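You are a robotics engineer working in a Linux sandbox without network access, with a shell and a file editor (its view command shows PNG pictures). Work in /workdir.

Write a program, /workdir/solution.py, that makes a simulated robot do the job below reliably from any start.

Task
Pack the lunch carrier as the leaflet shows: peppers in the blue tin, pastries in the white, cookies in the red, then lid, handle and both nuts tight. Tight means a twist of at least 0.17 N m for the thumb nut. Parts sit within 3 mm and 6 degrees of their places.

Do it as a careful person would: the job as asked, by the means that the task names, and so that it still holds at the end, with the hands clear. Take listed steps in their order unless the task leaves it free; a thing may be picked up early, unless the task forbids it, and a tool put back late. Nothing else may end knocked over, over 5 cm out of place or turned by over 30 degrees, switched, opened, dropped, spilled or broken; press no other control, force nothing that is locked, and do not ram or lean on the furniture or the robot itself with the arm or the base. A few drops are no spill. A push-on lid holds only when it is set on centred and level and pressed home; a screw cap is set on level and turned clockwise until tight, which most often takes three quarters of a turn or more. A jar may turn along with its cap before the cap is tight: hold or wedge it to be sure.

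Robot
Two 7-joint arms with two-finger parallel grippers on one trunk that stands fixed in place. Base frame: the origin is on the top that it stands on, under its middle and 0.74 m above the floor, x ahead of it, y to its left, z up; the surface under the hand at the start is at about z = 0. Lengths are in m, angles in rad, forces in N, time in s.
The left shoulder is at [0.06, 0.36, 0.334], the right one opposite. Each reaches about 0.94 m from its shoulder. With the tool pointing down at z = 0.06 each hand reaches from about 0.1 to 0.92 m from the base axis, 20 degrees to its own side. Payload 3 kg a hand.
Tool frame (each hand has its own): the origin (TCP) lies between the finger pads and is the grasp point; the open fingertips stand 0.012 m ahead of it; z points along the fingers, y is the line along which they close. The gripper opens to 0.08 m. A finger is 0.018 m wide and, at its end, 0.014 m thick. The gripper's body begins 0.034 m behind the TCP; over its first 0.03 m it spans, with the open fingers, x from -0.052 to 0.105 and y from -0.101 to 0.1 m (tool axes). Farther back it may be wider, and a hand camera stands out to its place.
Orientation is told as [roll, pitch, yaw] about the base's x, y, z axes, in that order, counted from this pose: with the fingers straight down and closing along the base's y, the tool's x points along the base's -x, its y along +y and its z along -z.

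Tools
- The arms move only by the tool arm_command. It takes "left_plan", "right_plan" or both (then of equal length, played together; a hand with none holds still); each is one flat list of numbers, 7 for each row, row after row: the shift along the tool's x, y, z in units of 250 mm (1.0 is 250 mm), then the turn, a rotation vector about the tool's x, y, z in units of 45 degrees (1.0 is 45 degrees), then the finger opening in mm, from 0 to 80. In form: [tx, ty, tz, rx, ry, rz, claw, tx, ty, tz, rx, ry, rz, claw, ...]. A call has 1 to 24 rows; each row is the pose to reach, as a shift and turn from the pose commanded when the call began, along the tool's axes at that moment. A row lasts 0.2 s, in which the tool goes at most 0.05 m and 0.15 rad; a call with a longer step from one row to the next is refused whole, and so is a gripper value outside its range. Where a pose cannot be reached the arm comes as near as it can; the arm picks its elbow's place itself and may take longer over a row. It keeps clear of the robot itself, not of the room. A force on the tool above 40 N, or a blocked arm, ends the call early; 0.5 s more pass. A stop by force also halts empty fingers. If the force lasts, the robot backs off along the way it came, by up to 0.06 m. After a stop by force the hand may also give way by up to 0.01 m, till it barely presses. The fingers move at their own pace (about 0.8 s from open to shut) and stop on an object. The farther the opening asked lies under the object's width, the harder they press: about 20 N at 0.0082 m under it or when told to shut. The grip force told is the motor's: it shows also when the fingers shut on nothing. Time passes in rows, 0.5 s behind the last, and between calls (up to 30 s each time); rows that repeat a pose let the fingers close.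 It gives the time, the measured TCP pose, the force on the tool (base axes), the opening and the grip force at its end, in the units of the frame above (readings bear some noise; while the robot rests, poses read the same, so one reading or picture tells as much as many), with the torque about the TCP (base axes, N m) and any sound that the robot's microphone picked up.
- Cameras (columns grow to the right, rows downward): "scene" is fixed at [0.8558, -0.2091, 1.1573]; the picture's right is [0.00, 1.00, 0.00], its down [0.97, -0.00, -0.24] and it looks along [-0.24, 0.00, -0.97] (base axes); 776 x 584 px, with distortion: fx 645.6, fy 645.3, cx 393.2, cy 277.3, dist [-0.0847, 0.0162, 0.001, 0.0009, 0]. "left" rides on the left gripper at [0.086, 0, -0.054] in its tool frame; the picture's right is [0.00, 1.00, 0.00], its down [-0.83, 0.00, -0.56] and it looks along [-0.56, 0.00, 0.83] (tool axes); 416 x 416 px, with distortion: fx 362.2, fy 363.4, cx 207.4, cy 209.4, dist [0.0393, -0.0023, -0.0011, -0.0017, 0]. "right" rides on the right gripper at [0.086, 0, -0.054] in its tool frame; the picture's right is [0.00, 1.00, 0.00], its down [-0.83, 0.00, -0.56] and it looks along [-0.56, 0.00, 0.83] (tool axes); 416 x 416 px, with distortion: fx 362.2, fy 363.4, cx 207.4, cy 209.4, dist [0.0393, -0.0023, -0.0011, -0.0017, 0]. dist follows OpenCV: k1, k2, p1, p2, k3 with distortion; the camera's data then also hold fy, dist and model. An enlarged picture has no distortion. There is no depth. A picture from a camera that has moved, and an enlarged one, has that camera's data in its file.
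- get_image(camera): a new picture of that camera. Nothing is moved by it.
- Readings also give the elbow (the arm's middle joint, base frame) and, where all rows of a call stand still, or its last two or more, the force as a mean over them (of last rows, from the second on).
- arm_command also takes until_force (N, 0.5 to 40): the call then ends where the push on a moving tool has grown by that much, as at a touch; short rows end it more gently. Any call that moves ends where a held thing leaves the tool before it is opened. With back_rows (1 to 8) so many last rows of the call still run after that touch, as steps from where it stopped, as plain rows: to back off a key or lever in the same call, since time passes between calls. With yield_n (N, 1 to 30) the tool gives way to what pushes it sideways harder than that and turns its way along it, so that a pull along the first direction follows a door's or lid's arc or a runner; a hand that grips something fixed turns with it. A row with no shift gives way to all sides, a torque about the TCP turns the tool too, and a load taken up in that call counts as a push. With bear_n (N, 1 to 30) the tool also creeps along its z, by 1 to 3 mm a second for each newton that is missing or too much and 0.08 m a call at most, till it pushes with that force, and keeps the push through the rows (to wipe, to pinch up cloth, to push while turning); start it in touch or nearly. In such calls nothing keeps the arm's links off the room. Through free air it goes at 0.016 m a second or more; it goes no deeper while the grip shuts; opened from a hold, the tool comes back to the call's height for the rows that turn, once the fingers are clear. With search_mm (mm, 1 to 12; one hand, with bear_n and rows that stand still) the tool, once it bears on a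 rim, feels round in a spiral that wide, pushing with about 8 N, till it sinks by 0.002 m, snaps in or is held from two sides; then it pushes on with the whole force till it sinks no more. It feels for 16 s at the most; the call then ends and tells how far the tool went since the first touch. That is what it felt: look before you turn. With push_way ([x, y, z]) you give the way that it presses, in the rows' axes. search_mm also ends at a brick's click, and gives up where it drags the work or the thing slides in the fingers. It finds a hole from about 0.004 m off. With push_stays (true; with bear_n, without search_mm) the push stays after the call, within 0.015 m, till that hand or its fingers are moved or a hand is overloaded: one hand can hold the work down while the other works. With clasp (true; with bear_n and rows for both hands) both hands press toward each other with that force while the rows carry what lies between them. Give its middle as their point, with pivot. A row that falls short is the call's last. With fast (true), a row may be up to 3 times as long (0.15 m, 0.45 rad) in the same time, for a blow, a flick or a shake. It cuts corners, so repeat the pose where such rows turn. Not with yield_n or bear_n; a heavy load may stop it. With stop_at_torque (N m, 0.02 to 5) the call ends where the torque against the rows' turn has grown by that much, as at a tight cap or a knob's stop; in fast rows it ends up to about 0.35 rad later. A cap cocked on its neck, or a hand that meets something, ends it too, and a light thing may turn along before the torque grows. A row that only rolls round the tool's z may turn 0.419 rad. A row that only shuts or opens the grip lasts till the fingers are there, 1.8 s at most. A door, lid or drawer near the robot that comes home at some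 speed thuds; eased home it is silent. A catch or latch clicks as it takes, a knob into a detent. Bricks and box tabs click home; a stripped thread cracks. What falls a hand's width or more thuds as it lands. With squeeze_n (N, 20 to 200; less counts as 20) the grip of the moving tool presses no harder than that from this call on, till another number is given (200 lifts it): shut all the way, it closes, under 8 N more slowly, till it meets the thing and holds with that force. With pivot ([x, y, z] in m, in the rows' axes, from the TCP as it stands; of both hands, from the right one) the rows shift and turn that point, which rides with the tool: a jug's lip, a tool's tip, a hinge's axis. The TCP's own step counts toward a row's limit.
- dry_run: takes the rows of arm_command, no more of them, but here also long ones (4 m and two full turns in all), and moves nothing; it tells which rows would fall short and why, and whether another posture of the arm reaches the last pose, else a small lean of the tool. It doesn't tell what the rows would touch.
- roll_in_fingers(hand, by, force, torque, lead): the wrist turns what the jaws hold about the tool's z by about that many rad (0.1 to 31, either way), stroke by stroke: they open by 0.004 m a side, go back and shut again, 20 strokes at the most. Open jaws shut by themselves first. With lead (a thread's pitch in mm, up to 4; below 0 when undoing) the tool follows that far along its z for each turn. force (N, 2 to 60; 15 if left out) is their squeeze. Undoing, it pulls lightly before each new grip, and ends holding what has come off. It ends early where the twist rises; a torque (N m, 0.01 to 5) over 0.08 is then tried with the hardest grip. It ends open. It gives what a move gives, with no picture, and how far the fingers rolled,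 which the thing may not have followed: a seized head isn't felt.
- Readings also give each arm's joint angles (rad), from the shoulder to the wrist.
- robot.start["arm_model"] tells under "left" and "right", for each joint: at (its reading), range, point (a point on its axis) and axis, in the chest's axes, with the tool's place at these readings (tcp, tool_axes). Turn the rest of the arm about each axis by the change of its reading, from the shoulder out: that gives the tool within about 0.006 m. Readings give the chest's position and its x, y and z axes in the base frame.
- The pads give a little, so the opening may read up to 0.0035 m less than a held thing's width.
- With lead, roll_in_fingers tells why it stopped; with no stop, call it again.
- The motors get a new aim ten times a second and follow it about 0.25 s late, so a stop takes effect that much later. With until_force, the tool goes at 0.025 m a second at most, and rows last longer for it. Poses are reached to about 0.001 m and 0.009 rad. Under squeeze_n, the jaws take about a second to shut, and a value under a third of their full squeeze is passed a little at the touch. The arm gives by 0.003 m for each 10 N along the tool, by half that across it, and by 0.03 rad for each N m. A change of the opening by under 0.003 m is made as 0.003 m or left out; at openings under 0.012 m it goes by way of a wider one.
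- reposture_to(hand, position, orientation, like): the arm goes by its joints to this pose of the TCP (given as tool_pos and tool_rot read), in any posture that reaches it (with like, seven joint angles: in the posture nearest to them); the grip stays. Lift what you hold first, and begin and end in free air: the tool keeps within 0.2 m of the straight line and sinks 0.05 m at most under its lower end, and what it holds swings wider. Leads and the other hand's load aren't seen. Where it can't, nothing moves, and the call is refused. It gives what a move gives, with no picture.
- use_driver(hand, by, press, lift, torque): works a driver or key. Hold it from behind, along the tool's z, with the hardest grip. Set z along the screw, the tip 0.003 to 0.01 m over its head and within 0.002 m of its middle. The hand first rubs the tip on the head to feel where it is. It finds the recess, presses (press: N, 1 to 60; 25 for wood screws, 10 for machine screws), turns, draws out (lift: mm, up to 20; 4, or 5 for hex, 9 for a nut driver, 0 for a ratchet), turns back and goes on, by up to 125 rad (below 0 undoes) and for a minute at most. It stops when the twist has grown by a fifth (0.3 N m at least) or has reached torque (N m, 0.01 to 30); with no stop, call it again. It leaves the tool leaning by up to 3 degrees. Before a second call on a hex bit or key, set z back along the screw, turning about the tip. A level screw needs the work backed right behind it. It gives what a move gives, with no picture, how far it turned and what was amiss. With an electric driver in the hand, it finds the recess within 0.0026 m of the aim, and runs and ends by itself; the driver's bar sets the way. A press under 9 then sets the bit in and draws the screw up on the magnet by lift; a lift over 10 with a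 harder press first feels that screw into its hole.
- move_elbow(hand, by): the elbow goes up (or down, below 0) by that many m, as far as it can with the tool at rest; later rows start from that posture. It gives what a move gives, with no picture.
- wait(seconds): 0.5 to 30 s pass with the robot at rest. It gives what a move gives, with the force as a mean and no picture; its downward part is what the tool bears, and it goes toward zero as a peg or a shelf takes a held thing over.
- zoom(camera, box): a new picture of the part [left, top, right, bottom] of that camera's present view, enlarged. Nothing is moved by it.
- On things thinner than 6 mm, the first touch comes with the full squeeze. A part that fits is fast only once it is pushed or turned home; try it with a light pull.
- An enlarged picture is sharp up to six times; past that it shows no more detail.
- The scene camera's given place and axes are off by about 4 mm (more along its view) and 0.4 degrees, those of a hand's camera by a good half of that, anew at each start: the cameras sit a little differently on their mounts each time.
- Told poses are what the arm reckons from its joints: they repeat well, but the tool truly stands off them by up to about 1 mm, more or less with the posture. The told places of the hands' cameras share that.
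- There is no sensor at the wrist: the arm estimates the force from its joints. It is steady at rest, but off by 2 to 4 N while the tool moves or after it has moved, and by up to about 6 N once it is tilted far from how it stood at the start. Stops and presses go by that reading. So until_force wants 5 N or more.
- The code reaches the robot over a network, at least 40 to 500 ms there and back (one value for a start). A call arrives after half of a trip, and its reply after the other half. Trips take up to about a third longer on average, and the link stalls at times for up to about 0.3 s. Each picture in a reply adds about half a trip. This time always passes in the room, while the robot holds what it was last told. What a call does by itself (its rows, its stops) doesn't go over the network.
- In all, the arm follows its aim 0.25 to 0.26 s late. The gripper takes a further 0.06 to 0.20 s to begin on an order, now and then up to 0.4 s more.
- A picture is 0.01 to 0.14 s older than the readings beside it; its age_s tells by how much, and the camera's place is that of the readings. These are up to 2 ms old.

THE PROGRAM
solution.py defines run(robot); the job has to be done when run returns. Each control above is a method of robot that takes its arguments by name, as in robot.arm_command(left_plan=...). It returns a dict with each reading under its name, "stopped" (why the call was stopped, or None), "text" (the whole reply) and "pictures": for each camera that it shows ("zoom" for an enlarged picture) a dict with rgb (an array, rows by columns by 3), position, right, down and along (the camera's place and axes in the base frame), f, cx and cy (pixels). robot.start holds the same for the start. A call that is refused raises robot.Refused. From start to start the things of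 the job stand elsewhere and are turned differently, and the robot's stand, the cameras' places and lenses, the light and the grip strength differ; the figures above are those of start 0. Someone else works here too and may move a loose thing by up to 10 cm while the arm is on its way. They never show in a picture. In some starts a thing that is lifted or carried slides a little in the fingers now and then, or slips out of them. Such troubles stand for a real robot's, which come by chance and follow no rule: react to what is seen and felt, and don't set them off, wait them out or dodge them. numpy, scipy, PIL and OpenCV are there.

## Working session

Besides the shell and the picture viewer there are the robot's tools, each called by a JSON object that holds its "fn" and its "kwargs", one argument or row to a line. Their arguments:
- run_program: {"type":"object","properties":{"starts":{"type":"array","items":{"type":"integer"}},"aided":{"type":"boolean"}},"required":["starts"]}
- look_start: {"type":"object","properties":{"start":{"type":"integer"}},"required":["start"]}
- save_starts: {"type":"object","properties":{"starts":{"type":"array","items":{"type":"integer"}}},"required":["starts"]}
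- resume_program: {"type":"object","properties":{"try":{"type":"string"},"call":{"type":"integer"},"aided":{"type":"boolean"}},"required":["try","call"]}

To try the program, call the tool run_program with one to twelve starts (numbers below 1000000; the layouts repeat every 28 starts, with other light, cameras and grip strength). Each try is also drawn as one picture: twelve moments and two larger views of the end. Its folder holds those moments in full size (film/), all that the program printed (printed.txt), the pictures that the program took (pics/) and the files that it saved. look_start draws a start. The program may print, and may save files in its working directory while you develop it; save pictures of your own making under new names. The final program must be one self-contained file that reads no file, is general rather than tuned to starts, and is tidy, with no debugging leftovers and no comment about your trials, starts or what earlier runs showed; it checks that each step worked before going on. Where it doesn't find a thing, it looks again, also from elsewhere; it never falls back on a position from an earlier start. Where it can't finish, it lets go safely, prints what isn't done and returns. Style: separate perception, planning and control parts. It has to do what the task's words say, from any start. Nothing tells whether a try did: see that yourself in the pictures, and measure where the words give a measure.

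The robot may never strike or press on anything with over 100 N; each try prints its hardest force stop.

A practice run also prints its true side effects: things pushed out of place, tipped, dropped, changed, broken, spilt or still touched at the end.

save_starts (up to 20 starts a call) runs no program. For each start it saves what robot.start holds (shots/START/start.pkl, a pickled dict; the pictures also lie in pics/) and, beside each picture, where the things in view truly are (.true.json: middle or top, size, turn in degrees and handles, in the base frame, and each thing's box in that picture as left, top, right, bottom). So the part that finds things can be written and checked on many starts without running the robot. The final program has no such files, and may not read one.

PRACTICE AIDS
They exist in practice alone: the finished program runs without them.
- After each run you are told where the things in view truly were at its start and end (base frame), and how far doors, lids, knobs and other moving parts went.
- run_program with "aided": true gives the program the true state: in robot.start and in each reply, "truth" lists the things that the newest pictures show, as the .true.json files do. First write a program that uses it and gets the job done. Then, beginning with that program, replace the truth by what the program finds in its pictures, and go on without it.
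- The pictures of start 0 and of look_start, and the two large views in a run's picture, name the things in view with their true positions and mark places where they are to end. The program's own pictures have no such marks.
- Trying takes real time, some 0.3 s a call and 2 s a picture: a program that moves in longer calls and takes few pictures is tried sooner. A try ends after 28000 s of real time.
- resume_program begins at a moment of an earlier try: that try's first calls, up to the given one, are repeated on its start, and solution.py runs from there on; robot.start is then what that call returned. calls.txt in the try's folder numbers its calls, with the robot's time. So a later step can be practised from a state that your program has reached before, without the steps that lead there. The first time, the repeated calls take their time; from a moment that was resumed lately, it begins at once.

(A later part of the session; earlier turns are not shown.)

```bash
cd /workdir && cat src/c_find.py
```

```text
# ======================================================================================================
# Perception: finding the parts on the table
# ======================================================================================================

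PAINTS = {  # ranges of hue, in degrees, and of saturation
    'blue': (195, 265, 0.2, 1), 'red': (-20, 17, 0.4, 1), 'green': (50, 110, 0.35, 1), 'baked': (17, 52, 0.48, 1),
    'brass': (26, 65, 0.33, 1), 'wood': (5, 40, 0.3, 1), 'paper': (-30, 70, 0, 0.33),
    'pale': (-90, 270, 0, 0.33), 'steel': (-90, 270, 0, 0.38),
}
CELL = 2 * MM
REACH_LOW, REACH_HIGH = np.array([0.1, -0.85]), np.array([0.85, 0.65])  # the part of the table that is searched
OVERHEAD = View({'rgb': np.zeros((700, 700, 3), np.uint8), 'position': 5 * Z, 'right': Y, 'down': X, 'along': -Z,
                 'f': 5000, 'cx': 350, 'cy': 350})


def has_paint(colours, paint):
    low, high, dull, vivid = PAINTS[paint]
    hue, saturation, _ = cv2.split(cv2.cvtColor(colours.astype(np.float32) / 255, cv2.COLOR_RGB2HSV))
    return ((hue - low) % 360 <= high - low) & (dull <= saturation) & (saturation <= vivid)


def paint_match(body, views, scenery=()):
    """From 0 to 1, whether the body's main piece shows in its colour, and some of each smaller one does too."""
    blinds = blinds_of([body], -0.35 * MM) + blinds_of([other for other in scenery if other is not body])
    match = 1.0
    for number, solid in enumerate(body.shape.solids):
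        if not solid.paint:
            continue
        points, hits = body.pose(solid.skin[::len(solid.skin) // 90 + 1]), []
        for view in views:
            if number:
                seen = points[view.sees(points)]
            else:
                inset = points + 0.07 * (body.pose(solid.middle) - points)
                seen = inset[view.sees(inset + unit(view.camera.p - inset) * (0.1 * solid.radius + MM), blinds)]
            if len(seen):
                hits += list(has_paint(sample(view.rgb, view.project(seen)[None]), solid.paint)[0])
        share = np.mean(hits) if hits else 0.5
        match *= 0.65 + 0.35 * min(1, share / 0.08) if number else min(1, share / 0.7)
    return match


def edge_support(body, views, reach=3 * MM):
    """The share of the body's contour that has an edge near it."""
    strengths = [np.zeros(1)]
    for view in views:
        points, normals = contours(view, body)
        if len(points):
            span = max(2.0, reach * view.scale(body.centre))
            offsets, peaks = edge_peaks(view, view.project(points), normals, span)
            strengths.append((peaks * np.exp(-0.5 * (offsets / span) ** 2)).max(1))
    return np.concatenate(strengths).mean()


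class Chart:
    """What some views show in level planes, on one grid."""

    def __init__(self, views):
        self.views = views
        seen = np.vstack([view.on_plane(view.size * [(0, 0), (0, 1), (1, 0), (1, 1)], 0)[:, :2] for view in views])
        low, high = np.maximum(seen.min(0), REACH_LOW), np.minimum(seen.max(0), REACH_HIGH)
        self.grid = np.stack(np.mgrid[low[0]:high[0]:CELL, low[1]:high[1]:CELL], -1)
        self.layers = {}

    def layer(self, z):
        """Each cell's edge, as its strength and twice the angle of its normal, and its colour in each view."""
        z = round(z / (4 * MM)) * 4 * MM
        if z not in self.layers:
            points = np.c_[self.grid.reshape(-1, 2), np.full(self.grid[..., 0].size, z)]
            edges, count, colours = 0j, 0.0, []
            for view in self.views:
                pixels = view.project(points).reshape(self.grid.shape)
                tones, free = sample(view.tones, pixels), sample(view.free_area, pixels) > 0
                slope = (cv2.Sobel(tones, -1, 0, 1) + 1j * cv2.Sobel(tones, -1, 1, 0)) / 4 / (tones[..., :1] + 50)
                square = (slope ** 2).sum(2)
                edges, count = edges + free * square / (np.abs(square) + 0.11 ** 2), count + free
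                colours.append((sample(view.rgb, pixels), free))
            self.layers[z] = (edges / np.maximum(count, 1.3)).astype(np.complex64), colours
        return self.layers[z]

    def response(self, body):
        """How well the outline of a body that stands at the origin matches, for each shift of it."""
        points, normals = contours(OVERHEAD, body)
        height = np.median(points[:, 2])
        level = np.abs(points[:, 2] - height) < 18 * MM
        phases = (normals[level, 1] + 1j * normals[level, 0]) ** 2
        weights = 1 / np.maximum((np.abs(phases[:, None] - phases) < 0.8).mean(1), 0.15)  # rare directions tell most
        cells = np.round(points[level, :2] / CELL).astype(int)
        half = np.abs(cells).max()
        kernel = np.zeros((2 * half + 1,) * 2, np.complex64)
        np.add.at(kernel, tuple((cells + half).T), phases * weights / weights.sum())
        edges = self.layer(height)[0]
        return sum(cv2.filter2D(part(edges), -1, part(kernel), borderType=cv2.BORDER_CONSTANT) for part in (np.real, np.imag))

    def painted(self, body):
        """The cells round which the body's main colour shows."""
        solid = body.shape.solids[0]
        colours = self.layer(np.median(contours(OVERHEAD, body)[0][:, 2]))[1]
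        shown = np.any([has_paint(colour, solid.paint) & free for colour, free in colours], axis=0)
        return cv2.blur(shown.astype(np.float32), (int(1.5 * min(solid.radius, 0.06) / CELL),) * 2) > 0.12

    def spots(self, sketches, count):
        """The places where so many things may be that match a sketch, each with the sketches' order of merit."""
        responses = np.array([self.response(sketch) for sketch in sketches])
        best = responses.max(0)
        peaks = np.argwhere((best == cv2.dilate(best, np.ones((15, 15)))) & (best > 0.1) & self.painted(sketches[0]))
        peaks = sorted(map(tuple, peaks), key=lambda peak: -best[peak])
        return [(np.r_[self.grid[peak], 0], np.argsort(-responses[(slice(None), *peak)]))
                for peak in peaks[:40 if len(sketches) > 1 else 3 * count + 2]
                if best[peak] > 0.5 * best[peaks[:count][-1]]]


def rest_height(body, mats):
    """How far the body must rise to rest on the table and the mats."""
    points = np.vstack([body.skin, body.pose(circle(body.shape.foot, 0))])
    ground = np.zeros(len(points))
    for mat in mats:
        ground[mat.distance(np.c_[points[:, :2], np.full(len(points), MAT_TOP / 2 * MM)]) < 0] = MAT_TOP * MM
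    return (ground - points[:, 2]).max()


def at_rest(body, mats):
    """The body as it would lie at its place: upright things stand flat, or tip over a mat's edge."""
    def dropped(rotation):
        trial = body.at(Pose(body.centre - rotation @ body.shape.centre, rotation))
        return trial.at(trial.pose.raised(rest_height(trial, mats)))

    if body.fallen:
        level = unit(np.cross(Z, body.pose.R[:, 2]))
        return dropped(turn(level, FALLEN_TILT.get(body.kind, np.pi / 2) - body.pose.tilt) @ body.pose.R)
    rested = dropped(shortest_turn(body.pose.R[:, 2], Z) @ body.pose.R)
    for mat in mats:
        local = mat.pose.inverse()(body.centre)
        beyond = np.abs(local[:2]) - mat.shape.solids[0].points.max(0)[:2]
        if 0 < beyond.max() < body.shape.radius:
            edge = np.cross(Z, mat.pose.R[:, beyond.argmax()] * np.sign(local[beyond.argmax()]))
            leaning = [dropped(turn(edge, angle) @ rested.pose.R) for angle in np.arange(0, 40, 1.5) * DEG]
            rested = min(leaning, key=lambda trial: trial.centre[2])
    return rested


def refit(body, views, mats, scenery=(), reach=6 * MM):
    """The body, fitted to the views as a thing that lies on the table. Its quality covers edges and colours."""
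    for span in (reach, 2.5 * MM):
        body = at_rest(body, mats)
        sway = 0.02 if body.pose.tilt < 0.5 * DEG else min(8, 3 * MM / body.shape.radius / DEG)
        fit([body], views, [belief((20, 20, 0.05 + sway / 6), (sway, sway, 20))], span, scenery)
    body.quality *= paint_match(body, views, scenery)
    return body


def attitudes(kind):
    """The ways in which a part may lie on the table."""
    def spun(first, last, step, tipped=np.eye(3)):
        return [turn(Z, yaw * DEG) @ tipped for yaw in np.arange(first, last, step)]

    if kind in FIXTURES:
        return spun(-14, 15, 2)
    if kind == 'pepper':
        return spun(0, 1, 1) + spun(0, 360, 30, turn(Y, FALLEN_TILT[kind]))
    if kind == 'handle':
        return spun(0, 180, 5) + spun(0, 360, 5, turn(X, FALLEN_TILT[kind]))
    return spun(0, 1, 1) if SHAPES[kind].round else spun(0, 180, 7.5)


def seeing(views, body):
    return [view for view in views if view.sees(body.skin[::25]).mean() > (0.1 if body.kind in FIXTURES else 0.5)]


def candidates(chart, kind, count, mats):
    """Fitted guesses of where things of a kind lie."""
    sketches = [Body(kind, Pose(-rotation @ SHAPES[kind].centre, rotation)) for rotation in attitudes(kind)]
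    raised = MAT_TOP / 2 * MM if mats else 0
    sketches = [sketch.at(sketch.pose.raised(rest_height(sketch, []) + raised)) for sketch in sketches]
    oblong = kind in (*FIXTURES, 'handle')
    shortlist = []
    for shift, order in chart.spots(sketches if oblong else sketches[:1], count):
        guesses = [sketches[k].at(sketches[k].pose.shifted(shift)) for k in (order[:2] if oblong else range(len(sketches)))]
        views = seeing(chart.views, guesses[0])
        if views and paint_match(guesses[0], views) > 0.25:
            for guess in guesses:
                guess.quality = edge_support(guess, views) * paint_match(guess, views)
            shortlist.append((sorted(guesses, key=lambda guess: -guess.quality)[:3], views))
    shortlist.sort(key=lambda entry: -entry[0][0].quality)
    return [max((refit(guess, views, mats) for guess in guesses), key=lambda body: body.quality)
            for guesses, views in shortlist[:count + 3]]


def overlap(a, b):
    return min(a.distance(b.centre)[0], b.distance(a.centre)[0]) < 0 or np.linalg.norm(a.centre - b.centre) < 20 * MM


def find(views, wanted, mats=(), known=()):
    """Bodies for the wanted kinds, each given with its count. Where guesses compete, the better one wins."""
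    chart, found = Chart(views), []
    guesses = [(body, count) for kind, count in wanted.items() if count for body in candidates(chart, kind, count, mats)]
    for body, count in sorted(guesses, key=lambda guess: -guess[0].quality):
        free = not any(overlap(body, other) for other in (*known, *found))
        if free and body.quality > PRESENT and sum(other.kind == body.kind for other in found) < count:
            found.append(body)
    return found


def find_again(views, part):
    """A part of the carrier, wherever the carrier has been moved to; None if it is not seen."""
    sketches = [part.at(Pose(Z * part.pose.p[2], rotation)) for rotation in attitudes(part.kind)]
    guesses = []
    for shift, _ in Chart(views).spots(sketches[:1], 1):
        placed = [sketch.at(sketch.pose.shifted(shift)) for sketch in sketches]
        showing = seeing(views, placed[0])
        if showing:
            guess = max(placed, key=lambda body: edge_support(body, showing))
            for reach in (6 * MM, 2.5 * MM):
                fit([guess], showing, [RESTING], reach)
            guess.quality *= paint_match(guess, showing)
            guesses.append(guess)
    return max((guess for guess in guesses if guess.quality > PRESENT), key=lambda guess: guess.quality, default=None)


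class Table:
    """What is known of the things on the table. The carrier is its frame, followed by what has been packed."""

    def __init__(self):
        self.fixtures, self.loose, self.carrier = [], [], []

    @property
    def mats(self):
        return [body for body in self.fixtures if 'mat' in body.kind]

    @property
    def frame(self):
        return self.carrier[0]

    @property
    def top(self):
        """The topmost tin of the carrier, or its bare frame."""
        return [body for body in self.carrier if body is self.frame or body.kind in TIN_HEIGHT][-1]

    def bodies(self, but=None):
        return [body for body in self.fixtures + self.loose + self.carrier if body is not but]

    def follow(self, part, pose):
        """Slide and turn the carrier on the table, so that one of its parts comes to the pose."""
        rotation = turn(Z, wrap(pose.yaw - part.pose.yaw, np.pi))
        change = Pose((pose.p - rotation @ part.pose.p) * (1, 1, 0), rotation)
        for body in self.carrier:
            body.pose = change @ body.pose

    def locate_carrier(self, views):
        """Find the carrier, and the mats and the leaflet if they aren't known yet. Returns whether it was found."""
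        self.fixtures += find(views, {kind: int(all(body.kind != kind for body in self.fixtures)) for kind in FIXTURES})
        found = find_again(views, self.top if self.carrier else Body('frame', Pose()))
        if found and self.carrier:
            self.follow(self.top, found.pose)
        elif found:
            self.carrier = [found.at(Pose(found.pose.p * (1, 1, 0), turn(Z, found.pose.yaw)))]
        return bool(found)

    def locate_parts(self, views):
        """Find what has not been packed. Returns whether all of it was found."""
        wanted = {kind: count - sum(body.kind == kind for body in self.carrier) for kind, count in PARTS.items()}
        self.loose = find(views, wanted, self.mats, self.carrier)
        return len(self.loose) == sum(wanted.values())
```

```bash
cd /workdir && cat src/d_plan.py
```

```text
# ======================================================================================================
# Planning: routes and viewpoints
# ======================================================================================================

ROW_SHIFT, ROW_TURN, ROW_ROLL = 0.045, 0.135, 0.4  # the most that a row may do
HEADROOM = 15 * MM


def attitude(heading, lean=0.0):
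    """Tool axes for a hand whose camera faces along the heading; a positive lean swings the camera up."""
    return turn(Z, heading) @ turn(Y, lean) @ DOWN


def heading_of(tool):
    return Pose(R=tool.R @ DOWN).yaw


def bearing(vector):
    return float(np.arctan2(vector[1], vector[0]))


def eye_pose(target, distance, heading, slant):
    """The tool pose from which the camera looks at the target, by `slant` off the vertical."""
    axes = attitude(heading, CAMERA_TILT - slant)
    return Pose(target - distance * axes @ CAMERA.R[:, 2] - axes @ CAMERA_AT, axes)


class Terrain:
    """The height of whatever stands on the table, with each thing widened by a margin."""
    LOW, HIGH = REACH_LOW - 0.15, REACH_HIGH + 0.15

    def __init__(self, bodies, margin):
        self.step = np.clip(margin / 3, 0.7 * MM, 4 * MM)
        self.heights = np.zeros(((self.HIGH - self.LOW) / self.step).astype(int), np.float32)
        for body in bodies:
            for solid in body.shape.solids:
                self.add(solid, body.pose, margin)

    def cells(self, points):
        return np.clip(((points[:, :2] - self.LOW) / self.step).round().astype(int), 0, np.array(self.heights.shape) - 1)

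    def add(self, solid, pose, margin):
        points = pose(solid.points)
        first, last = self.cells(np.array([points.min(0) - margin, points.max(0) + margin]))
        window = np.s_[first[0]:last[0] + 1, first[1]:last[1] + 1]
        places = np.stack(np.mgrid[window], -1) * self.step + self.LOW - pose.p[:2]
        normals = solid.planes[:, :3] @ pose.R.T
        slack = margin * np.hypot(normals[:, 0], normals[:, 1]) - solid.planes[:, 3] - places @ normals[:, :2].T
        upper = normals[:, 2] > -1e-4
        top = (slack[..., upper] / np.maximum(normals[upper, 2], 1e-4)).min(-1)
        covered = top >= (slack[..., ~upper] / normals[~upper, 2]).max(-1)
        if solid.floor is not None:
            top[np.linalg.norm(places, axis=-1) < TIN_INSIDE * MM - margin] = solid.floor * MM
        self.heights[window] = np.maximum(self.heights[window], np.where(covered, top + pose.p[2], 0))

    def gap(self, points):
        """How far the points may sink before one of them touches; below zero, how far they must rise."""
        return float((points[:, 2] - self.heights[tuple(self.cells(points).T)]).min())


def straight(start, *goals, pace=1.0):
    """Rows along straight lines through the goals."""
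    route = []
    for goal in goals:
        distance, angle = start.gap(goal)
        count = int(max(distance / ROW_SHIFT, angle / ROW_TURN) / pace) + 1
        route += [start.toward(goal, (k + 1) / count) for k in range(count)]
        start = goal
    return route


def sweep(start, goal, swing, count):
    """Poses from the start to the goal, with the heading swung by the given angle on the way."""
    unswung = goal.turned(turn(Z, -swing))
    return [start.toward(unswung, share).turned(turn(Z, swing * share)) for share in np.linspace(0, 1, count + 1)]


def transit(start, goal, swing, terrain, hull):
    """Rows from the start to the goal that take the points `hull(pose)` over the terrain, and no higher."""
    distance, angle = start.gap(goal.turned(turn(Z, -swing)))
    poses = sweep(start, goal, swing, int(max(distance / 0.02, (angle + abs(swing)) / 0.12)) + 1)
    needed = np.array([pose.p[2] + max(0, HEADROOM - terrain.gap(hull(pose))) for pose in poses])
    needed = np.maximum(needed, np.maximum(np.r_[needed[1:], 0], np.r_[0, needed[:-1]]) - 5 * MM)
    apart = np.abs(np.arange(len(poses))[:, None] - np.arange(len(poses)))
    needed = (needed - apart * 0.025).max(1)
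    heights = np.minimum(np.maximum.accumulate(needed), np.maximum.accumulate(needed[::-1])[::-1])
    raised = [Pose((*pose.p[:2], height), pose.R) for pose, height in zip(poses, heights)]
    route, fine = [start], straight(start, *raised, goal, pace=0.2)
    for pose, following in zip(fine, fine[1:]):
        distance, angle = route[-1].gap(following)
        if distance > ROW_SHIFT or angle > ROW_TURN:
            route.append(pose)
    return route[1:] + [goal]


def watch_posts(frame, side):
    """Two poses from which the hand of a side (1 is left, -1 right) can watch the other one work on the carrier."""
    return [eye_pose(frame.pose.p + Z * ROD_TOP * MM, 0.42, -side * heading * DEG, 60 * DEG) for heading in (60, 120)]


# ======================================================================================================
# Planning: the places on the carrier, and grips
# ======================================================================================================

SEATS = {'blue tin': 4.5, 'white tin': 55.5, 'red tin': 94.5, 'lid': 125.0, 'handle': 151.0, 'nut': 154.8}
QUADRANTS = [(22.5, 22.5), (-22.5, -22.5), (-22.5, 22.5), (22.5, -22.5)]
FILLINGS = {  # each tin's food, and the places in it
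    'blue tin': ('pepper', QUADRANTS),
    'white tin': ('pastry', [(27.5, 0), (-27.5, 0)]),
    'red tin': ('cookie', QUADRANTS),
}
FOODS = [food for food, _ in FILLINGS.values()]
HEADINGS = np.arange(0, 360, 15) * DEG
FOOD_YAWS = np.array([0, -10, 10, -20, 20, -30, 30]) * DEG
STROKE = 110 * DEG  # how far the fingers can turn a nut beside the handle


@dataclass
class Place:
    """Where a part belongs, in millimetres over the frame or over the topmost tin, and its possible yaws there."""
    kind: str
    spot: tuple
    yaws: tuple
    on_tin: bool = False

    def base(self, table):
        return table.top if self.on_tin else table.frame

    def poses(self, table):
        return [self.base(table).pose @ Pose(np.array(self.spot) * MM, turn(Z, yaw)) for yaw in self.yaws]

    def nearest(self, table, pose):
        return min(self.poses(table), key=lambda target: target.gap(pose)[1])

    def error(self, table, body):
        """How far a body is from this place, and by what angle."""
        target = self.nearest(table, body.pose)
        angle = body.pose.tilt if body.shape.round else target.gap(body.pose)[1]
        return np.linalg.norm(target(body.shape.centre) - body.centre), angle


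def leaflet_order():
    """All places, in the order in which the leaflet fills them. A food's x points to the middle of its tin."""
    both_ways, places = (0, np.pi), []
    for tin, (food, spots) in FILLINGS.items():
        places.append(Place(tin, (0, 0, SEATS[tin]), both_ways))
        places += [Place(food, (x, y, TIN_FLOOR), bearing((-x, -y)) + FOOD_YAWS, on_tin=True) for x, y in spots]
    places.append(Place('lid', (0, 0, SEATS['lid'] - SEATS['red tin']), HEADINGS, on_tin=True))
    places.append(Place('handle', (0, 0, SEATS['handle']), both_ways))
    return places + [Place('nut', (side * ROD_X, 0, SEATS['nut']), both_ways) for side in SIDES]


@dataclass
class Hold:
    """How a part is held, in millimetres and degrees."""
    width: float
    claw: float  # the opening to ask for; food is soft or brittle, and is barely squeezed
    height: float  # of the TCP over the part's base
    inset: float = 0.0  # of the TCP toward the tin's middle, so that the fingertips clear its wall
    lean: float = 0.0  # of the hand toward the tin's middle, so that it clears the rods


HOLDS = {
    'pepper': Hold(39, 35, 33, 6.2, 13), 'pastry': Hold(50, 47, 21, 7, 6), 'cookie': Hold(40, 37, 16.5, 6, 6),
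    'nut': Hold(24.6, 0, 15.5), 'lid': Hold(25.4, 0, 27), 'handle': Hold(15.5, 0, 36.2),
    **{name: Hold(8, 0, height - 5) for name, height in TIN_HEIGHT.items()},
}
FOOD_DROP = 24 * MM  # the most that food may fall into its place, where the fingers can't follow it down


@dataclass
class Grip:
    """The tool's pose in a part's frame, the part's width there, and how much less this grip is liked."""
    pose: Pose
    width: float
    cost: float = 0.0

    @property
    def wide(self):
        """The opening on the way to the part."""
        return min(self.width + 13 * MM, 80 * MM)

    @property
    def slack(self):
        """The opening that just lets go of the part."""
        return self.width + 2.7 * MM


def usual_grips(kind):
    """The grips by which a part is put into the carrier; for round parts, those at one heading."""
    hold = HOLDS[kind]
    point, width = Z * hold.height * MM, hold.width * MM
    if kind in TIN_HEIGHT:
        wall = (TIN_INSIDE + TIN_OUTSIDE) / 2 * MM * Y
        return [Grip(Pose(point + side * wall, attitude(heading)), width) for side in SIDES for heading in (0, np.pi)]
    if kind == 'handle':
        return [Grip(Pose(point, turn(X, roll * DEG) @ attitude(heading)), width, abs(roll) / 8)
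                for roll in (0, -12, 12, -24, 24) for heading in (0, np.pi)]
    if kind in FOODS:
        point, lean = point + X * hold.inset * MM, hold.lean * DEG
        return [Grip(Pose(point, attitude(0, lean)), width), Grip(Pose(point, attitude(np.pi, -lean)), width, 2)]
    return [Grip(Pose(point, DOWN), width)]


def righting_grips(body):
    """Grips that close along the level axis about which a fallen part must turn to stand."""
    height, width = (24, 72) if body.kind == 'handle' else (HOLDS[body.kind].height * 0.73, HOLDS[body.kind].width)
    up = body.pose.R.T @ Z
    away = turn(Z, np.sign(up[1]) * np.pi / 2 if body.kind == 'handle' else bearing(up))
    leans = np.arange(0, body.pose.tilt + 2 * DEG, 4 * DEG)
    return [Grip(Pose(away @ (raised, 0, height + along) * MM, away @ turn(Y, lean) @ turn(Z, flip) @ DOWN),
                 width * MM, raised / 4)
            for lean, flip, (along, raised) in itertools.product(leans, (0, np.pi), ((0, 0), (3, 3), (6, 7)))]


class Room:
    """Judges how much room the hand has among some bodies when it comes straight down."""
    MARGINS, COSTS, CLEARANCE = (7 * MM, 4 * MM, 2 * MM), (0.0, 1.5, 5.0), 1.5 * MM

    def __init__(self, bodies):
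        self.terrains = [Terrain(bodies, margin) for margin in self.MARGINS]

    def cost(self, points):
        """Nothing for ample room, more for less, and infinity where the points don't fit."""
        fits = (cost for cost, terrain in zip(self.COSTS, self.terrains) if terrain.gap(points) > self.CLEARANCE)
        return next(fits, np.inf)

    def rise(self, points):
        """How far the points must rise to fit."""
        return max(0.0, self.CLEARANCE - self.terrains[-1].gap(points))


@dataclass
class Transfer:
    """One way to move a part: with which arm and grip, from where, and to where."""
    arm: object
    grip: Grip
    origin: Pose
    target: Pose

    @property
    def pick(self):
        return self.origin @ self.grip.pose

    @property
    def release(self):
        return self.target @ self.grip.pose


def transfers(arms, body, grips, targets, others, drop=0.0):
    """The ways to bring a body to a target, or to at most `drop` over it, that leave room for the hand. Best first."""
    room, own = Room(others), Room([body])
    origins = [body.pose.spun(angle) for angle in HEADINGS] if body.shape.round and not body.fallen else [body.pose]
    ways = []
    for (rank, arm), grip in itertools.product(enumerate(arms), grips):
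        picks, releases = [], []
        for origin in origins:
            hull = arm.hull(origin @ grip.pose, grip.wide)
            cost = room.cost(hull) + own.cost(hull) + arm.strain(origin @ grip.pose)
            if cost < np.inf:
                picks.append((cost + arm.duration(arm.tool, origin @ grip.pose), origin))
        for number, target in enumerate(targets if picks else ()):
            hull = arm.hull(target @ grip.pose, grip.slack)
            rise = room.rise(hull)
            if rise <= drop:
                releases.append((rise / (4 * MM) + (number if drop else 0) * 0.4 + room.cost(hull + Z * (rise + 1e-4)) + arm.strain(target @ grip.pose), target))
        for (first, origin), (second, target) in itertools.product(picks, releases):
            way = Transfer(arm, grip, origin, target)
            ways.append((8 * rank + grip.cost + first + second + arm.duration(way.pick, way.release), way))
    return [way for _, way in sorted(ways, key=lambda entry: entry[0])]


def free_spots(table, body, radius):
    """Points on the mats where the body would have nothing within the radius, the roomiest first."""
    spots = np.vstack([mat.pose(corners(*(np.linspace(-reach, reach, 7) for reach in
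                                          (mat.shape.solids[0].points.max(0)[:2] - radius) / MM), (MAT_TOP,)))
                       for mat in table.mats])
    skins = np.vstack([other.skin[::5, :2] for other in table.bodies(but=body) if other not in table.mats])
    room = np.array([np.linalg.norm(skins - spot[:2], axis=1).min() for spot in spots])
    return [spots[k] for k in np.argsort(-room) if room[k] > radius + 15 * MM]
```

```bash
cd /workdir && cat src/e_control.py src/f_job.py
```

```text
# ======================================================================================================
# Control: routes to arm commands
# ======================================================================================================

ROWS_PER_CALL = 24
WRIST_MIDDLE, WRIST_SPAN = -45 * DEG, 164 * DEG  # the last joint's range, to either side of its middle
TOUCH = 6.0  # newtons


class Mishap(Exception):
    """A step did not go as planned."""


class Arm:
    """One arm: its latest readings, its camera and what it carries."""

    def __init__(self, robot, side):
        self.robot, self.side = robot, side
        self.sign = 1 if side == 'left' else -1
        self.shoulder = np.array(robot.start['chest position']) + robot.start['arm_model'][side]['point'][0]
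        self.lens = robot.start['pictures'][side]
        self.parking = Pose(self.shoulder + (0.42, self.sign * 0.14, 0.02), DOWN)
        self.mount = None  # the correction of the camera's told place, once it is calibrated
        self.other = None
        self.load = None  # the carried body, with its pose in the tool frame
        self.transfer = None  # how it was taken
        self.read(robot.start)
        self.claw = self.opening

    def read(self, reply):
        angles = Rotation.from_euler('xyz', reply[f'{self.side}_tool_rot'])
        self.tool = Pose(reply[f'{self.side}_tool_pos'], angles.as_matrix() @ DOWN)
        self.opening = reply[f'{self.side}_gripper_width']
        self.force = np.array(reply[f'{self.side}_ft_force'])
        self.torque = np.array(reply[f'{self.side}_ft_torque'])
        self.joints = np.array(reply[f'{self.side}_joint angles'])

    @property
    def carried(self):
        return self.load and self.load.at(self.tool @ self.load.pose)

    def hold(self, body):
        self.load = body.at(self.tool.inverse() @ body.pose)

    def bringing(self, target):
        """The tool pose that brings the load to a pose. A round load keeps the spin at which it was taken."""
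        return target @ self.load.pose.inverse()

    def hull(self, tool, opening=None):
        """Points all over the hand and under the wrist; with no opening given, over the load too."""
        axis, back = tool.R[:, 2], tool(-Z * WRIST_BACK)
        forearm = self.shoulder + 0.25 * (back - self.shoulder) + 0.3 * Z - back
        wrist = WRIST_BALL + back + WRIST_OFFSET * unit(forearm - forearm @ axis * axis)
        points = [wrist, tool(hand_skin(opening or max(self.opening, self.claw)))]
        if self.load and opening is None:
            points.append(tool(self.load.skin))
        return np.vstack(points)

    def distance(self, point):
        return float(np.linalg.norm((point - self.shoulder)[:2]))

    def wrist(self, tool):
        """About how far the last joint would stand off the middle of its range at a pose."""
        return wrap(self.sign * (heading_of(tool) - bearing(tool.p - self.shoulder)) - WRIST_MIDDLE)

    def swing(self, goal):
        """By how much the heading must change on the way to the goal, keeping within the wrist's range."""
        now = self.joints[6] - WRIST_MIDDLE
        now += wrap(self.wrist(self.tool) - now)
        sideways = wrap(bearing(goal.p - self.shoulder) - bearing(self.tool.p - self.shoulder))
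        return self.sign * (self.wrist(goal) - now) + sideways

    def duration(self, start, goal):
        return 0.2 * max(np.linalg.norm(goal.p - start.p) / ROW_SHIFT, abs(self.wrist(goal) - self.wrist(start)) / ROW_TURN)

    def strain(self, tool):
        """A charge, comparable to seconds, for a pose near the arm's limits."""
        stretch = np.linalg.norm(tool(-Z * WRIST_BACK) - self.shoulder)
        return np.inf if stretch > 0.84 else 30 * max(0, abs(self.wrist(tool)) - WRIST_SPAN + 0.35) + 100 * max(0, stretch - 0.72)

    def is_at(self, goal, distance=6 * MM, angle=2 * DEG):
        return all(np.less(self.tool.gap(goal), (distance, angle)))

    def plan(self, route):
        """A route's poses as rows, counted from where the tool stands. A number in a route sets the fingers."""
        rows, back, pose, claw, spin = [], self.tool.inverse(), self.tool, self.claw, np.zeros(3)
        for item in route:
            pose, claw = (item, claw) if isinstance(item, Pose) else (pose, item)
            step = back @ pose
            short = turn_vector(step.R)
            spin = min(short, short - 2 * np.pi * unit(short), key=lambda option: np.linalg.norm(option - spin))
            rows.append([*step.p / 0.25, *spin / (45 * DEG), float(np.clip(claw / MM, 0, 80))])
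        return rows

    def reaches(self, goal):
        """Whether the arm can get over a pose and then down to it."""
        lead = Pose((*goal.p[:2], max(goal.p[2] + 0.05, 0.21)), goal.R)
        route = sweep(self.tool, lead, self.swing(lead), 10)[1:] + [goal]
        reply = self.robot.dry_run(**{f'{self.side}_plan': np.ravel(self.plan(route)).tolist()})
        return 'fall short' not in reply['text']

    def run(self, route, **options):
        """Play a route. Returns why it was stopped, if it was."""
        return play({self: route}, **options)

    def go(self, *goals, pace=1.0, **options):
        """Go straight through some poses. Returns why the move was stopped, if it was."""
        for _ in range(3):
            stopped = self.run(straight(self.tool, *goals, pace=pace), **options)
            if not slipped(stopped):
                return stopped
            goals = goals[-1:]
        raise Mishap('the grip does not hold')

    def rise(self, height, pace=1.0):
        if self.go(self.tool.raised(height), pace=pace):
            raise Mishap('the hand is held down')

    def settle(self, goal, point=(0, 0, 0), tolerance=0.3 * MM):
        """Go to a pose nearby, and correct until a point of the tool frame is where it should be."""
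        for _ in range(3):
            if self.go(goal, pace=0.7):
                raise Mishap('the hand met something')
            if np.linalg.norm(self.tool(point) - goal(point)) < tolerance and self.is_at(goal, angle=0.4 * DEG):
                break

    def feel(self, *goals, force=TOUCH):
        """Go straight through some poses, slowly. Returns whether a touch of that force ended the move."""
        return bool(self.go(*goals, pace=0.5, until_force=force))

    def grip(self, kind):
        """Close on a part. Food is held by the opening alone, which is asked for again where the fingers overshoot."""
        claw = HOLDS[kind].claw * MM
        for _ in range(3):
            self.run([claw], squeeze_n=20 if kind in FOODS else 200)
            if self.opening > claw - 1.5 * MM:
                break

    def let_go(self, opening):
        self.run([opening])
        self.load = self.transfer = None

    def blinds(self):
        return [(solid, pose, 2 * MM) for solid, pose in hand_pieces(self.tool, self.opening)]

    def look(self, centre=None, radius=None):
        """A picture from the hand's camera; enlarged round a ball, if one is given."""
        if centre is None:
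            picture = self.robot.get_image(camera=self.side)['pictures'][self.side]
        else:
            seen = (self.tool @ CAMERA @ (self.mount or Pose())).inverse()(centre)
            depth, edge = max(seen[2], 0.03), min(self.lens['rgb'].shape[:2])
            half = np.clip(self.lens['f'] * radius / depth * np.linalg.norm(seen) / depth, edge / 12, edge / 2)
            middle = np.clip(seen[:2] / depth * self.lens['f'] + (self.lens['cx'], self.lens['cy']), half, edge - half)
            box = np.r_[middle - half, middle + half].round().astype(int).tolist()
            picture = self.robot.zoom(camera=self.side, box=box)['pictures']['zoom']
        return View(picture, self.mount, self.blinds()[:2 * len(FINGER)] + self.other.blinds())


def slipped(stopped):
    """Whether a call ended because the grip went slack. A light grip does that without losing its load, too."""
    return 'left the tool' in (stopped or '')


def play(routes, **options):
    """Play one call's worth of the routes of one or both arms together. Returns why it was stopped, if it was."""
    plans = {arm: arm.plan(route[:ROWS_PER_CALL]) for arm, route in routes.items()}
    count = max(map(len, plans.values()))
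    flat = {f'{arm.side}_plan': np.ravel(rows + rows[-1:] * (count - len(rows))).tolist() for arm, rows in plans.items()}
    reply = next(iter(plans)).robot.arm_command(**flat, **options)
    for arm, rows in plans.items():
        arm.claw = rows[-1][-1] * MM
        arm.read(reply)
        arm.other.read(reply)
    return reply['stopped']


# ======================================================================================================
# Control: what the two arms do together, guided by their cameras
# ======================================================================================================

TOURS = (  # what the left and the right camera look at: x, y, the distance, and the slant in degrees
    [((0.48, 0.15, 0.56, 15), (0.46, -0.42, 0.60, 22)), ((0.52, 0.25, 0.45, 0), (0.48, -0.28, 0.52, 0)),
     ((0.52, 0.03, 0.45, 0), (0.50, -0.52, 0.52, 0))],
    [((0.62, 0.00, 0.45, 15), (0.58, -0.60, 0.50, 15)), ((0.60, 0.40, 0.45, 15), (0.55, -0.20, 0.45, 15)),
     ((0.42, 0.35, 0.50, 0), (0.34, -0.30, 0.50, 0))],
)


class Crew:
    """Both arms, and what they know of the table."""

    def __init__(self, robot):
        self.left, self.right = self.arms = Arm(robot, 'left'), Arm(robot, 'right')
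        self.left.other, self.right.other = self.right, self.left
        self.table = Table()

    def travel(self, goals):
        """Take one or both hands through free air to their goals."""
        terrain = Terrain(self.table.bodies(), 15 * MM)
        for _ in range(8):
            routes = {arm: transit(arm.tool, goal, arm.swing(goal), terrain, arm.hull) for arm, goal in goals.items()
                      if not arm.is_at(goal, 3 * MM, DEG)}
            stopped = routes and play(routes)
            if slipped(stopped):
                for arm in routes:
                    if arm.load:
                        self.check_load(arm)
            elif stopped:
                raise Mishap(f'a move was stopped: {stopped}')
            elif all(len(route) <= ROWS_PER_CALL for route in routes.values()):
                break
        if not all(arm.is_at(goal, 15 * MM, 4 * DEG) for arm, goal in goals.items()):
            raise Mishap('a hand did not get to its goal')

    def post(self, arm):
        return min(watch_posts(self.table.frame, arm.sign), key=lambda post: arm.duration(arm.tool, post))

    def make_way(self, arm, points):
        """Take the other hand out of the way of this one, which is going to work at some points."""
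        def clear(pose):
            return all(arm.sign * (point - pose.p)[1] > 0.08 and np.linalg.norm((point - pose.p)[:2]) > 0.24 for point in points)

        if not clear(arm.other.tool):
            posts = sorted(watch_posts(self.table.frame, -arm.sign), key=lambda post: arm.other.duration(arm.other.tool, post))
            self.travel({arm.other: next(filter(clear, posts), arm.other.parking)})

    def watch(self, arm, centre, radius, count):
        """Pictures from one or both of an arm's watch posts."""
        views = []
        for post in sorted(watch_posts(self.table.frame, arm.sign), key=lambda post: arm.duration(arm.tool, post))[:count]:
            if not arm.is_at(post, 20 * MM, 4 * DEG):
                self.travel({arm: post})
            views.append(arm.look(centre, radius))
        return views

    def survey(self):
        """Look the table over, from a second set of places too if need be, and find everything anew."""
        shots = []
        for tour in TOURS:
            for stop in tour:
                self.travel({arm: eye_pose(np.array([x, y, 0]), distance, 0, slant * DEG)
                             for arm, (x, y, distance, slant) in zip(self.arms, stop)})
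                shots += [(arm, arm.look()) for arm in self.arms]
            views = [view for _, view in shots]
            if self.table.locate_carrier(views):
                for arm, view in shots:
                    view.mount = arm.mount or self.calibrate(arm)
                if self.table.locate_parts(views):
                    return
        if not self.table.carrier:
            raise Mishap('the frame is not to be seen')

    def calibrate(self, arm):
        """Find how a camera sits on its mount, by looking at the frame from three sides."""
        frame, views = self.table.frame, []
        self.make_way(arm, [frame.centre + 0.2 * side * Y for side in SIDES])
        for turned, distance in ((80, 0.25), (0, 0.32), (-80, 0.25)):
            heading = bearing(frame.centre - arm.shoulder) + arm.sign * turned * DEG
            self.travel({arm: eye_pose(frame.centre, distance, heading, CAMERA_TILT)})
            views.append(arm.look(frame.centre, 0.115))
        fit([frame], views, [RESTING], 8 * MM, calibrate=True)
        if frame.quality < PRESENT:
            raise Mishap('the frame is not where it was seen')
        arm.mount = views[0].mount
        return arm.mount

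    def inspect(self, arm, body):
        """Look at a loose part, or round where it lay, from two sides, and note how it lies now."""
        self.make_way(arm, [body.centre - 0.1 * arm.sign * Y])
        views, ahead = [], bearing(body.centre - arm.shoulder)
        for heading in sorted((ahead - 50 * DEG, ahead + 50 * DEG), key=lambda heading: abs(wrap(heading - heading_of(arm.tool)))):
            self.travel({arm: eye_pose(body.centre, 0.24 + body.shape.radius, heading, 30 * DEG)})
            views.append(arm.look())
        others = [other for other in self.table.bodies(but=body) if other not in self.table.mats]
        found = find(views, {body.kind: 1}, self.table.mats, others)
        if not found:
            raise Mishap(f'the {body.kind} is not where it was seen')
        body.pose = found[0].pose

    def choose(self, body, grips, targets, drop=0.0):
        """The best way to bring a body to one of the targets that an arm can really go, if there is any."""
        favourite = self.right if body.kind in (*TIN_HEIGHT, 'lid') else self.left
        verdicts = {}

        def within_reach(way, pose):
            key = (way.arm, *pose.p.round(4), *pose.R.round(3).ravel())
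            if key not in verdicts and len(verdicts) < 40:
                self.make_way(way.arm, [way.pick.p, way.target.p])
                verdicts[key] = way.arm.reaches(pose)
            return verdicts.get(key)

        ways = transfers((favourite, favourite.other), body, grips, targets, self.table.bodies(but=body), drop)
        return next((way for way in ways if within_reach(way, way.release) and within_reach(way, way.pick)), None)

    def pick(self, body, way):
        """Take a part up. Returns False, with its pose corrected, if it doesn't lie as was thought."""
        arm, grip = way.arm, way.grip
        lead = (70 if body.kind in TIN_HEIGHT else 45) * MM
        self.make_way(arm, [way.pick.p])
        arm.claw = grip.wide
        self.travel({arm: way.pick.raised(lead)})
        others = [other for other in self.table.bodies(but=body) if other not in self.table.fixtures]
        seen = refit(body.at(way.origin), [arm.look()], self.table.mats, others)
        pick = seen.pose @ grip.pose
        if seen.quality < PRESENT:
            self.inspect(arm, body)
            return False
        body.pose = seen.pose
        if any(np.greater(pick.gap(way.pick), (7 * MM, 10 * DEG))):
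            return False
        if arm.feel(pick.raised(lead - 15 * MM), pick):
            arm.rise(lead)
            raise Mishap(f'the fingers met something on their way down to the {body.kind}')
        arm.grip(body.kind)
        self.table.loose.remove(body)
        arm.hold(seen.at(seen.pose.shifted(arm.tool.R[:, 1] * ((arm.tool.p - pick.p) @ arm.tool.R[:, 1]))))
        arm.transfer = Transfer(arm, grip, seen.pose, way.target)
        arm.rise(25 * MM, pace=0.4)
        self.check_load(arm)
        return True

    def check_load(self, arm):
        """See that the load is still in the fingers, and how."""
        held, view = arm.carried, arm.look()
        fit([held], [view], [belief((2.5, 0.5, 2.5), (1.5, 4, 1.5), arm.tool.R)], 5 * MM)
        if held.quality * paint_match(held, [view]) < PRESENT:
            raise Mishap(f'the {held.kind} is not in the fingers')
        arm.hold(held)

    def set_down(self, arm, target):
        """Stand the load on the table."""
        self.make_way(arm, [target.p])
        self.travel({arm: arm.bringing(target).raised(25 * MM)})
        arm.feel(arm.bringing(target).raised(MM))
        self.table.loose.append(arm.load.at(target))
        arm.let_go(arm.transfer.grip.wide)
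        arm.rise(40 * MM)

    def gauge(self, arm, views, base, reach):
        """Measure the load and a part of the carrier in the same pictures, so that the cameras' errors cancel."""
        held, seen = arm.carried, base.at(base.pose)
        scenery = [body for body in self.table.carrier if body is not base]
        fit([held, seen], views, [belief((2.5, 1.5, 2.5), (2.5, 4, 2.5), arm.tool.R), RESTING], reach, scenery)
        if seen.quality < PRESENT:
            raise Mishap('the carrier is not where it was seen')
        if held.quality < PRESENT:
            raise Mishap(f'the {held.kind} is not in the fingers')
        arm.hold(held)
        self.table.follow(base, seen.pose)


# ======================================================================================================
# The job
# ======================================================================================================

ATTEMPTS = 4
HOVER = (ROD_TOP + 14) * MM  # the height of a part's base over the carrier, before it goes down
ALLOWED_SHIFT, ALLOWED_TURN = 3 * MM, 6 * DEG
THREAD_PITCH, TIGHT = 1 * MM, 0.28  # newton metres, well over what counts as tight


class Packer(Crew):
    """The steps of the leaflet."""

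    def fetch(self, place):
        """Take up a part for a place, standing it up first if it has fallen over. Returns the arm that holds it."""
        inspected = set()
        for _ in range(8):
            spare = [body for body in self.table.loose if body.kind == place.kind]
            if not spare:
                raise Mishap(f'no {place.kind} is to be seen')
            body = min(spare, key=lambda body: body.pose.tilt + np.linalg.norm(body.centre - self.table.frame.centre))
            if body.pose.tilt > 3 * DEG and body not in inspected:
                self.inspect(min(self.arms, key=lambda arm: arm.distance(body.centre)), body)
                inspected.add(body)
            drop = FOOD_DROP if place.kind in FOODS else 0.0
            way = None if body.fallen else self.choose(body, usual_grips(body.kind), place.poses(self.table), drop)
            if not way:
                self.rearrange(body)
            elif self.pick(body, way):
                return way.arm
        raise Mishap(f'no {place.kind} could be taken up')

    def rearrange(self, body):
        """Stand a part upright on a free spot; if the hand can't, at least move it there as it lies."""
        spots = free_spots(self.table, body, body.shape.radius + 5 * MM)[:6]
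        upright = [Pose(spot, turn(Z, yaw)) for spot in spots for yaw in HEADINGS[::2]]
        grips = righting_grips(body) if body.fallen else usual_grips(body.kind)
        way = self.choose(body, grips, upright)
        if not way and body.fallen:
            lying = [at_rest(body.at(Pose(pose.p, pose.R @ body.pose.R)), self.table.mats).pose for pose in upright]
            way = self.choose(body, [grip for grip in grips if (body.pose.R @ grip.pose.R)[2, 2] < -0.95], lying)
        if not way:
            raise Mishap(f'there is no room for the hand at the {body.kind}')
        if self.pick(body, way):
            self.set_down(way.arm, way.target)

    def target(self, arm, place):
        return place.nearest(self.table, arm.transfer.target)

    def over(self, arm, place, height):
        """The tool pose that holds the load over its place, with its base at a height."""
        target = self.target(arm, place)
        return arm.bringing(target.raised(height - target.p[2]))

    def fill(self, place):
        """Put a piece of food into the topmost tin."""
        arm, tin = self.fetch(place), self.table.top
        self.travel({arm: self.over(arm, place, HOVER), arm.other: self.post(arm.other)})
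        side_view = self.watch(arm.other, (tin.centre + arm.tool.p) / 2, 0.12, 1)
        self.gauge(arm, [arm.look(), *side_view], tin, 5 * MM)
        arm.settle(self.over(arm, place, tin.pose.p[2] + (TIN_HEIGHT[tin.kind] + 3) * MM), arm.load.centre, 0.5 * MM)
        goal, slack = arm.bringing(self.target(arm, place)), arm.transfer.grip.slack
        goal = goal.raised(max(1.5 * MM, Room(self.table.carrier).rise(arm.hull(goal, slack))))
        if arm.feel(goal):
            arm.rise(goal.p[2] + 50 * MM - arm.tool.p[2])
            raise Mishap(f'the {place.kind} met something on its way into the {tin.kind}')
        arm.let_go(slack)
        arm.rise(HOVER + 25 * MM - arm.tool.p[2])
        self.confirm(place, [arm.look(tin.centre, 0.075)])

    def lower(self, arm, place, entry):
        """Line the load up over the height at which it meets the rods, or the tin, and slip it on."""
        watcher, base = arm.other, place.base(self.table)
        self.travel({arm: self.over(arm, place, HOVER), watcher: self.post(watcher)})
        self.gauge(arm, self.watch(watcher, self.table.frame.pose.p + Z * 0.12, 0.15, 1), self.table.top, 6 * MM)
        radius = max(1.25 * arm.load.shape.radius, 35 * MM)
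        for _ in range(3):
            arm.settle(self.over(arm, place, entry + 7 * MM), arm.load.centre)
            self.gauge(arm, self.watch(watcher, arm.carried.centre - Z * 10 * MM, radius, 2), base, 3 * MM)
            arm.settle(self.over(arm, place, entry + 4 * MM), arm.load.centre)
            depth = 3 * MM if arm.load.shape.round else 10 * MM
            touched = arm.feel(self.over(arm, place, entry - depth))
            self.gauge(arm, self.watch(watcher, arm.carried.centre - Z * 10 * MM, radius, 1), base, 5 * MM)
            distance, angle = self.over(arm, place, entry - depth).gap(arm.tool)
            if not touched and distance < 2.5 * MM and angle < 3 * DEG:
                return
            arm.rise(depth + 10 * MM, pace=0.5)
        raise Mishap(f'the {place.kind} does not go on')

    def stack(self, place):
        """Put a tin, the lid or the handle on."""
        arm = self.fetch(place)
        if place.kind == 'lid':
            entry = self.target(arm, place).p[2] + TIN_FOOT * MM
        else:
            entry = (ROD_TOP - (TIN_HEIGHT[place.kind] - LUG_BOTTOM if place.kind in TIN_HEIGHT else 0)) * MM
        self.lower(arm, place, entry)
        seat = self.target(arm, place).p[2]
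        arm.feel(arm.tool.raised(seat - 4 * MM - arm.carried.pose.p[2]), force=10)
        arm.let_go(arm.transfer.grip.wide)
        arm.rise(HOVER + 25 * MM - min(arm.tool.p[2], HOVER))
        self.confirm(place, self.watch(arm.other, place.poses(self.table)[0].p + Z * 0.01, 0.11, 2))

    def confirm(self, place, views):
        """Check in some pictures that a part sits in its place, and note it as packed."""
        base = place.base(self.table)
        part, seen = Body(place.kind, place.poses(self.table)[0]), base.at(base.pose)
        scenery = [body for body in self.table.carrier if body is not base]
        fit([part, seen], views, [LOOSE if len(views) > 1 else RESTING, RESTING], 4 * MM, scenery)
        if seen.quality < PRESENT:
            raise Mishap('the carrier is not where it was seen')
        self.table.follow(base, seen.pose)
        shift, angle = place.error(self.table, part)
        if part.quality < PRESENT or shift > ALLOWED_SHIFT or angle > ALLOWED_TURN:
            raise Mishap(f'the {place.kind} does not sit in its place')
        self.table.carrier.append(part)

    def screw(self, place):
        raise Mishap('not written yet')

    def pack(self, place):
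        step = self.fill if place.kind in FOODS else self.screw if place.kind == 'nut' else self.stack
        step(place)


def run(robot):
    packer = Packer(robot)
    packer.survey()
    for place in leaflet_order():
        packer.pack(place)
```

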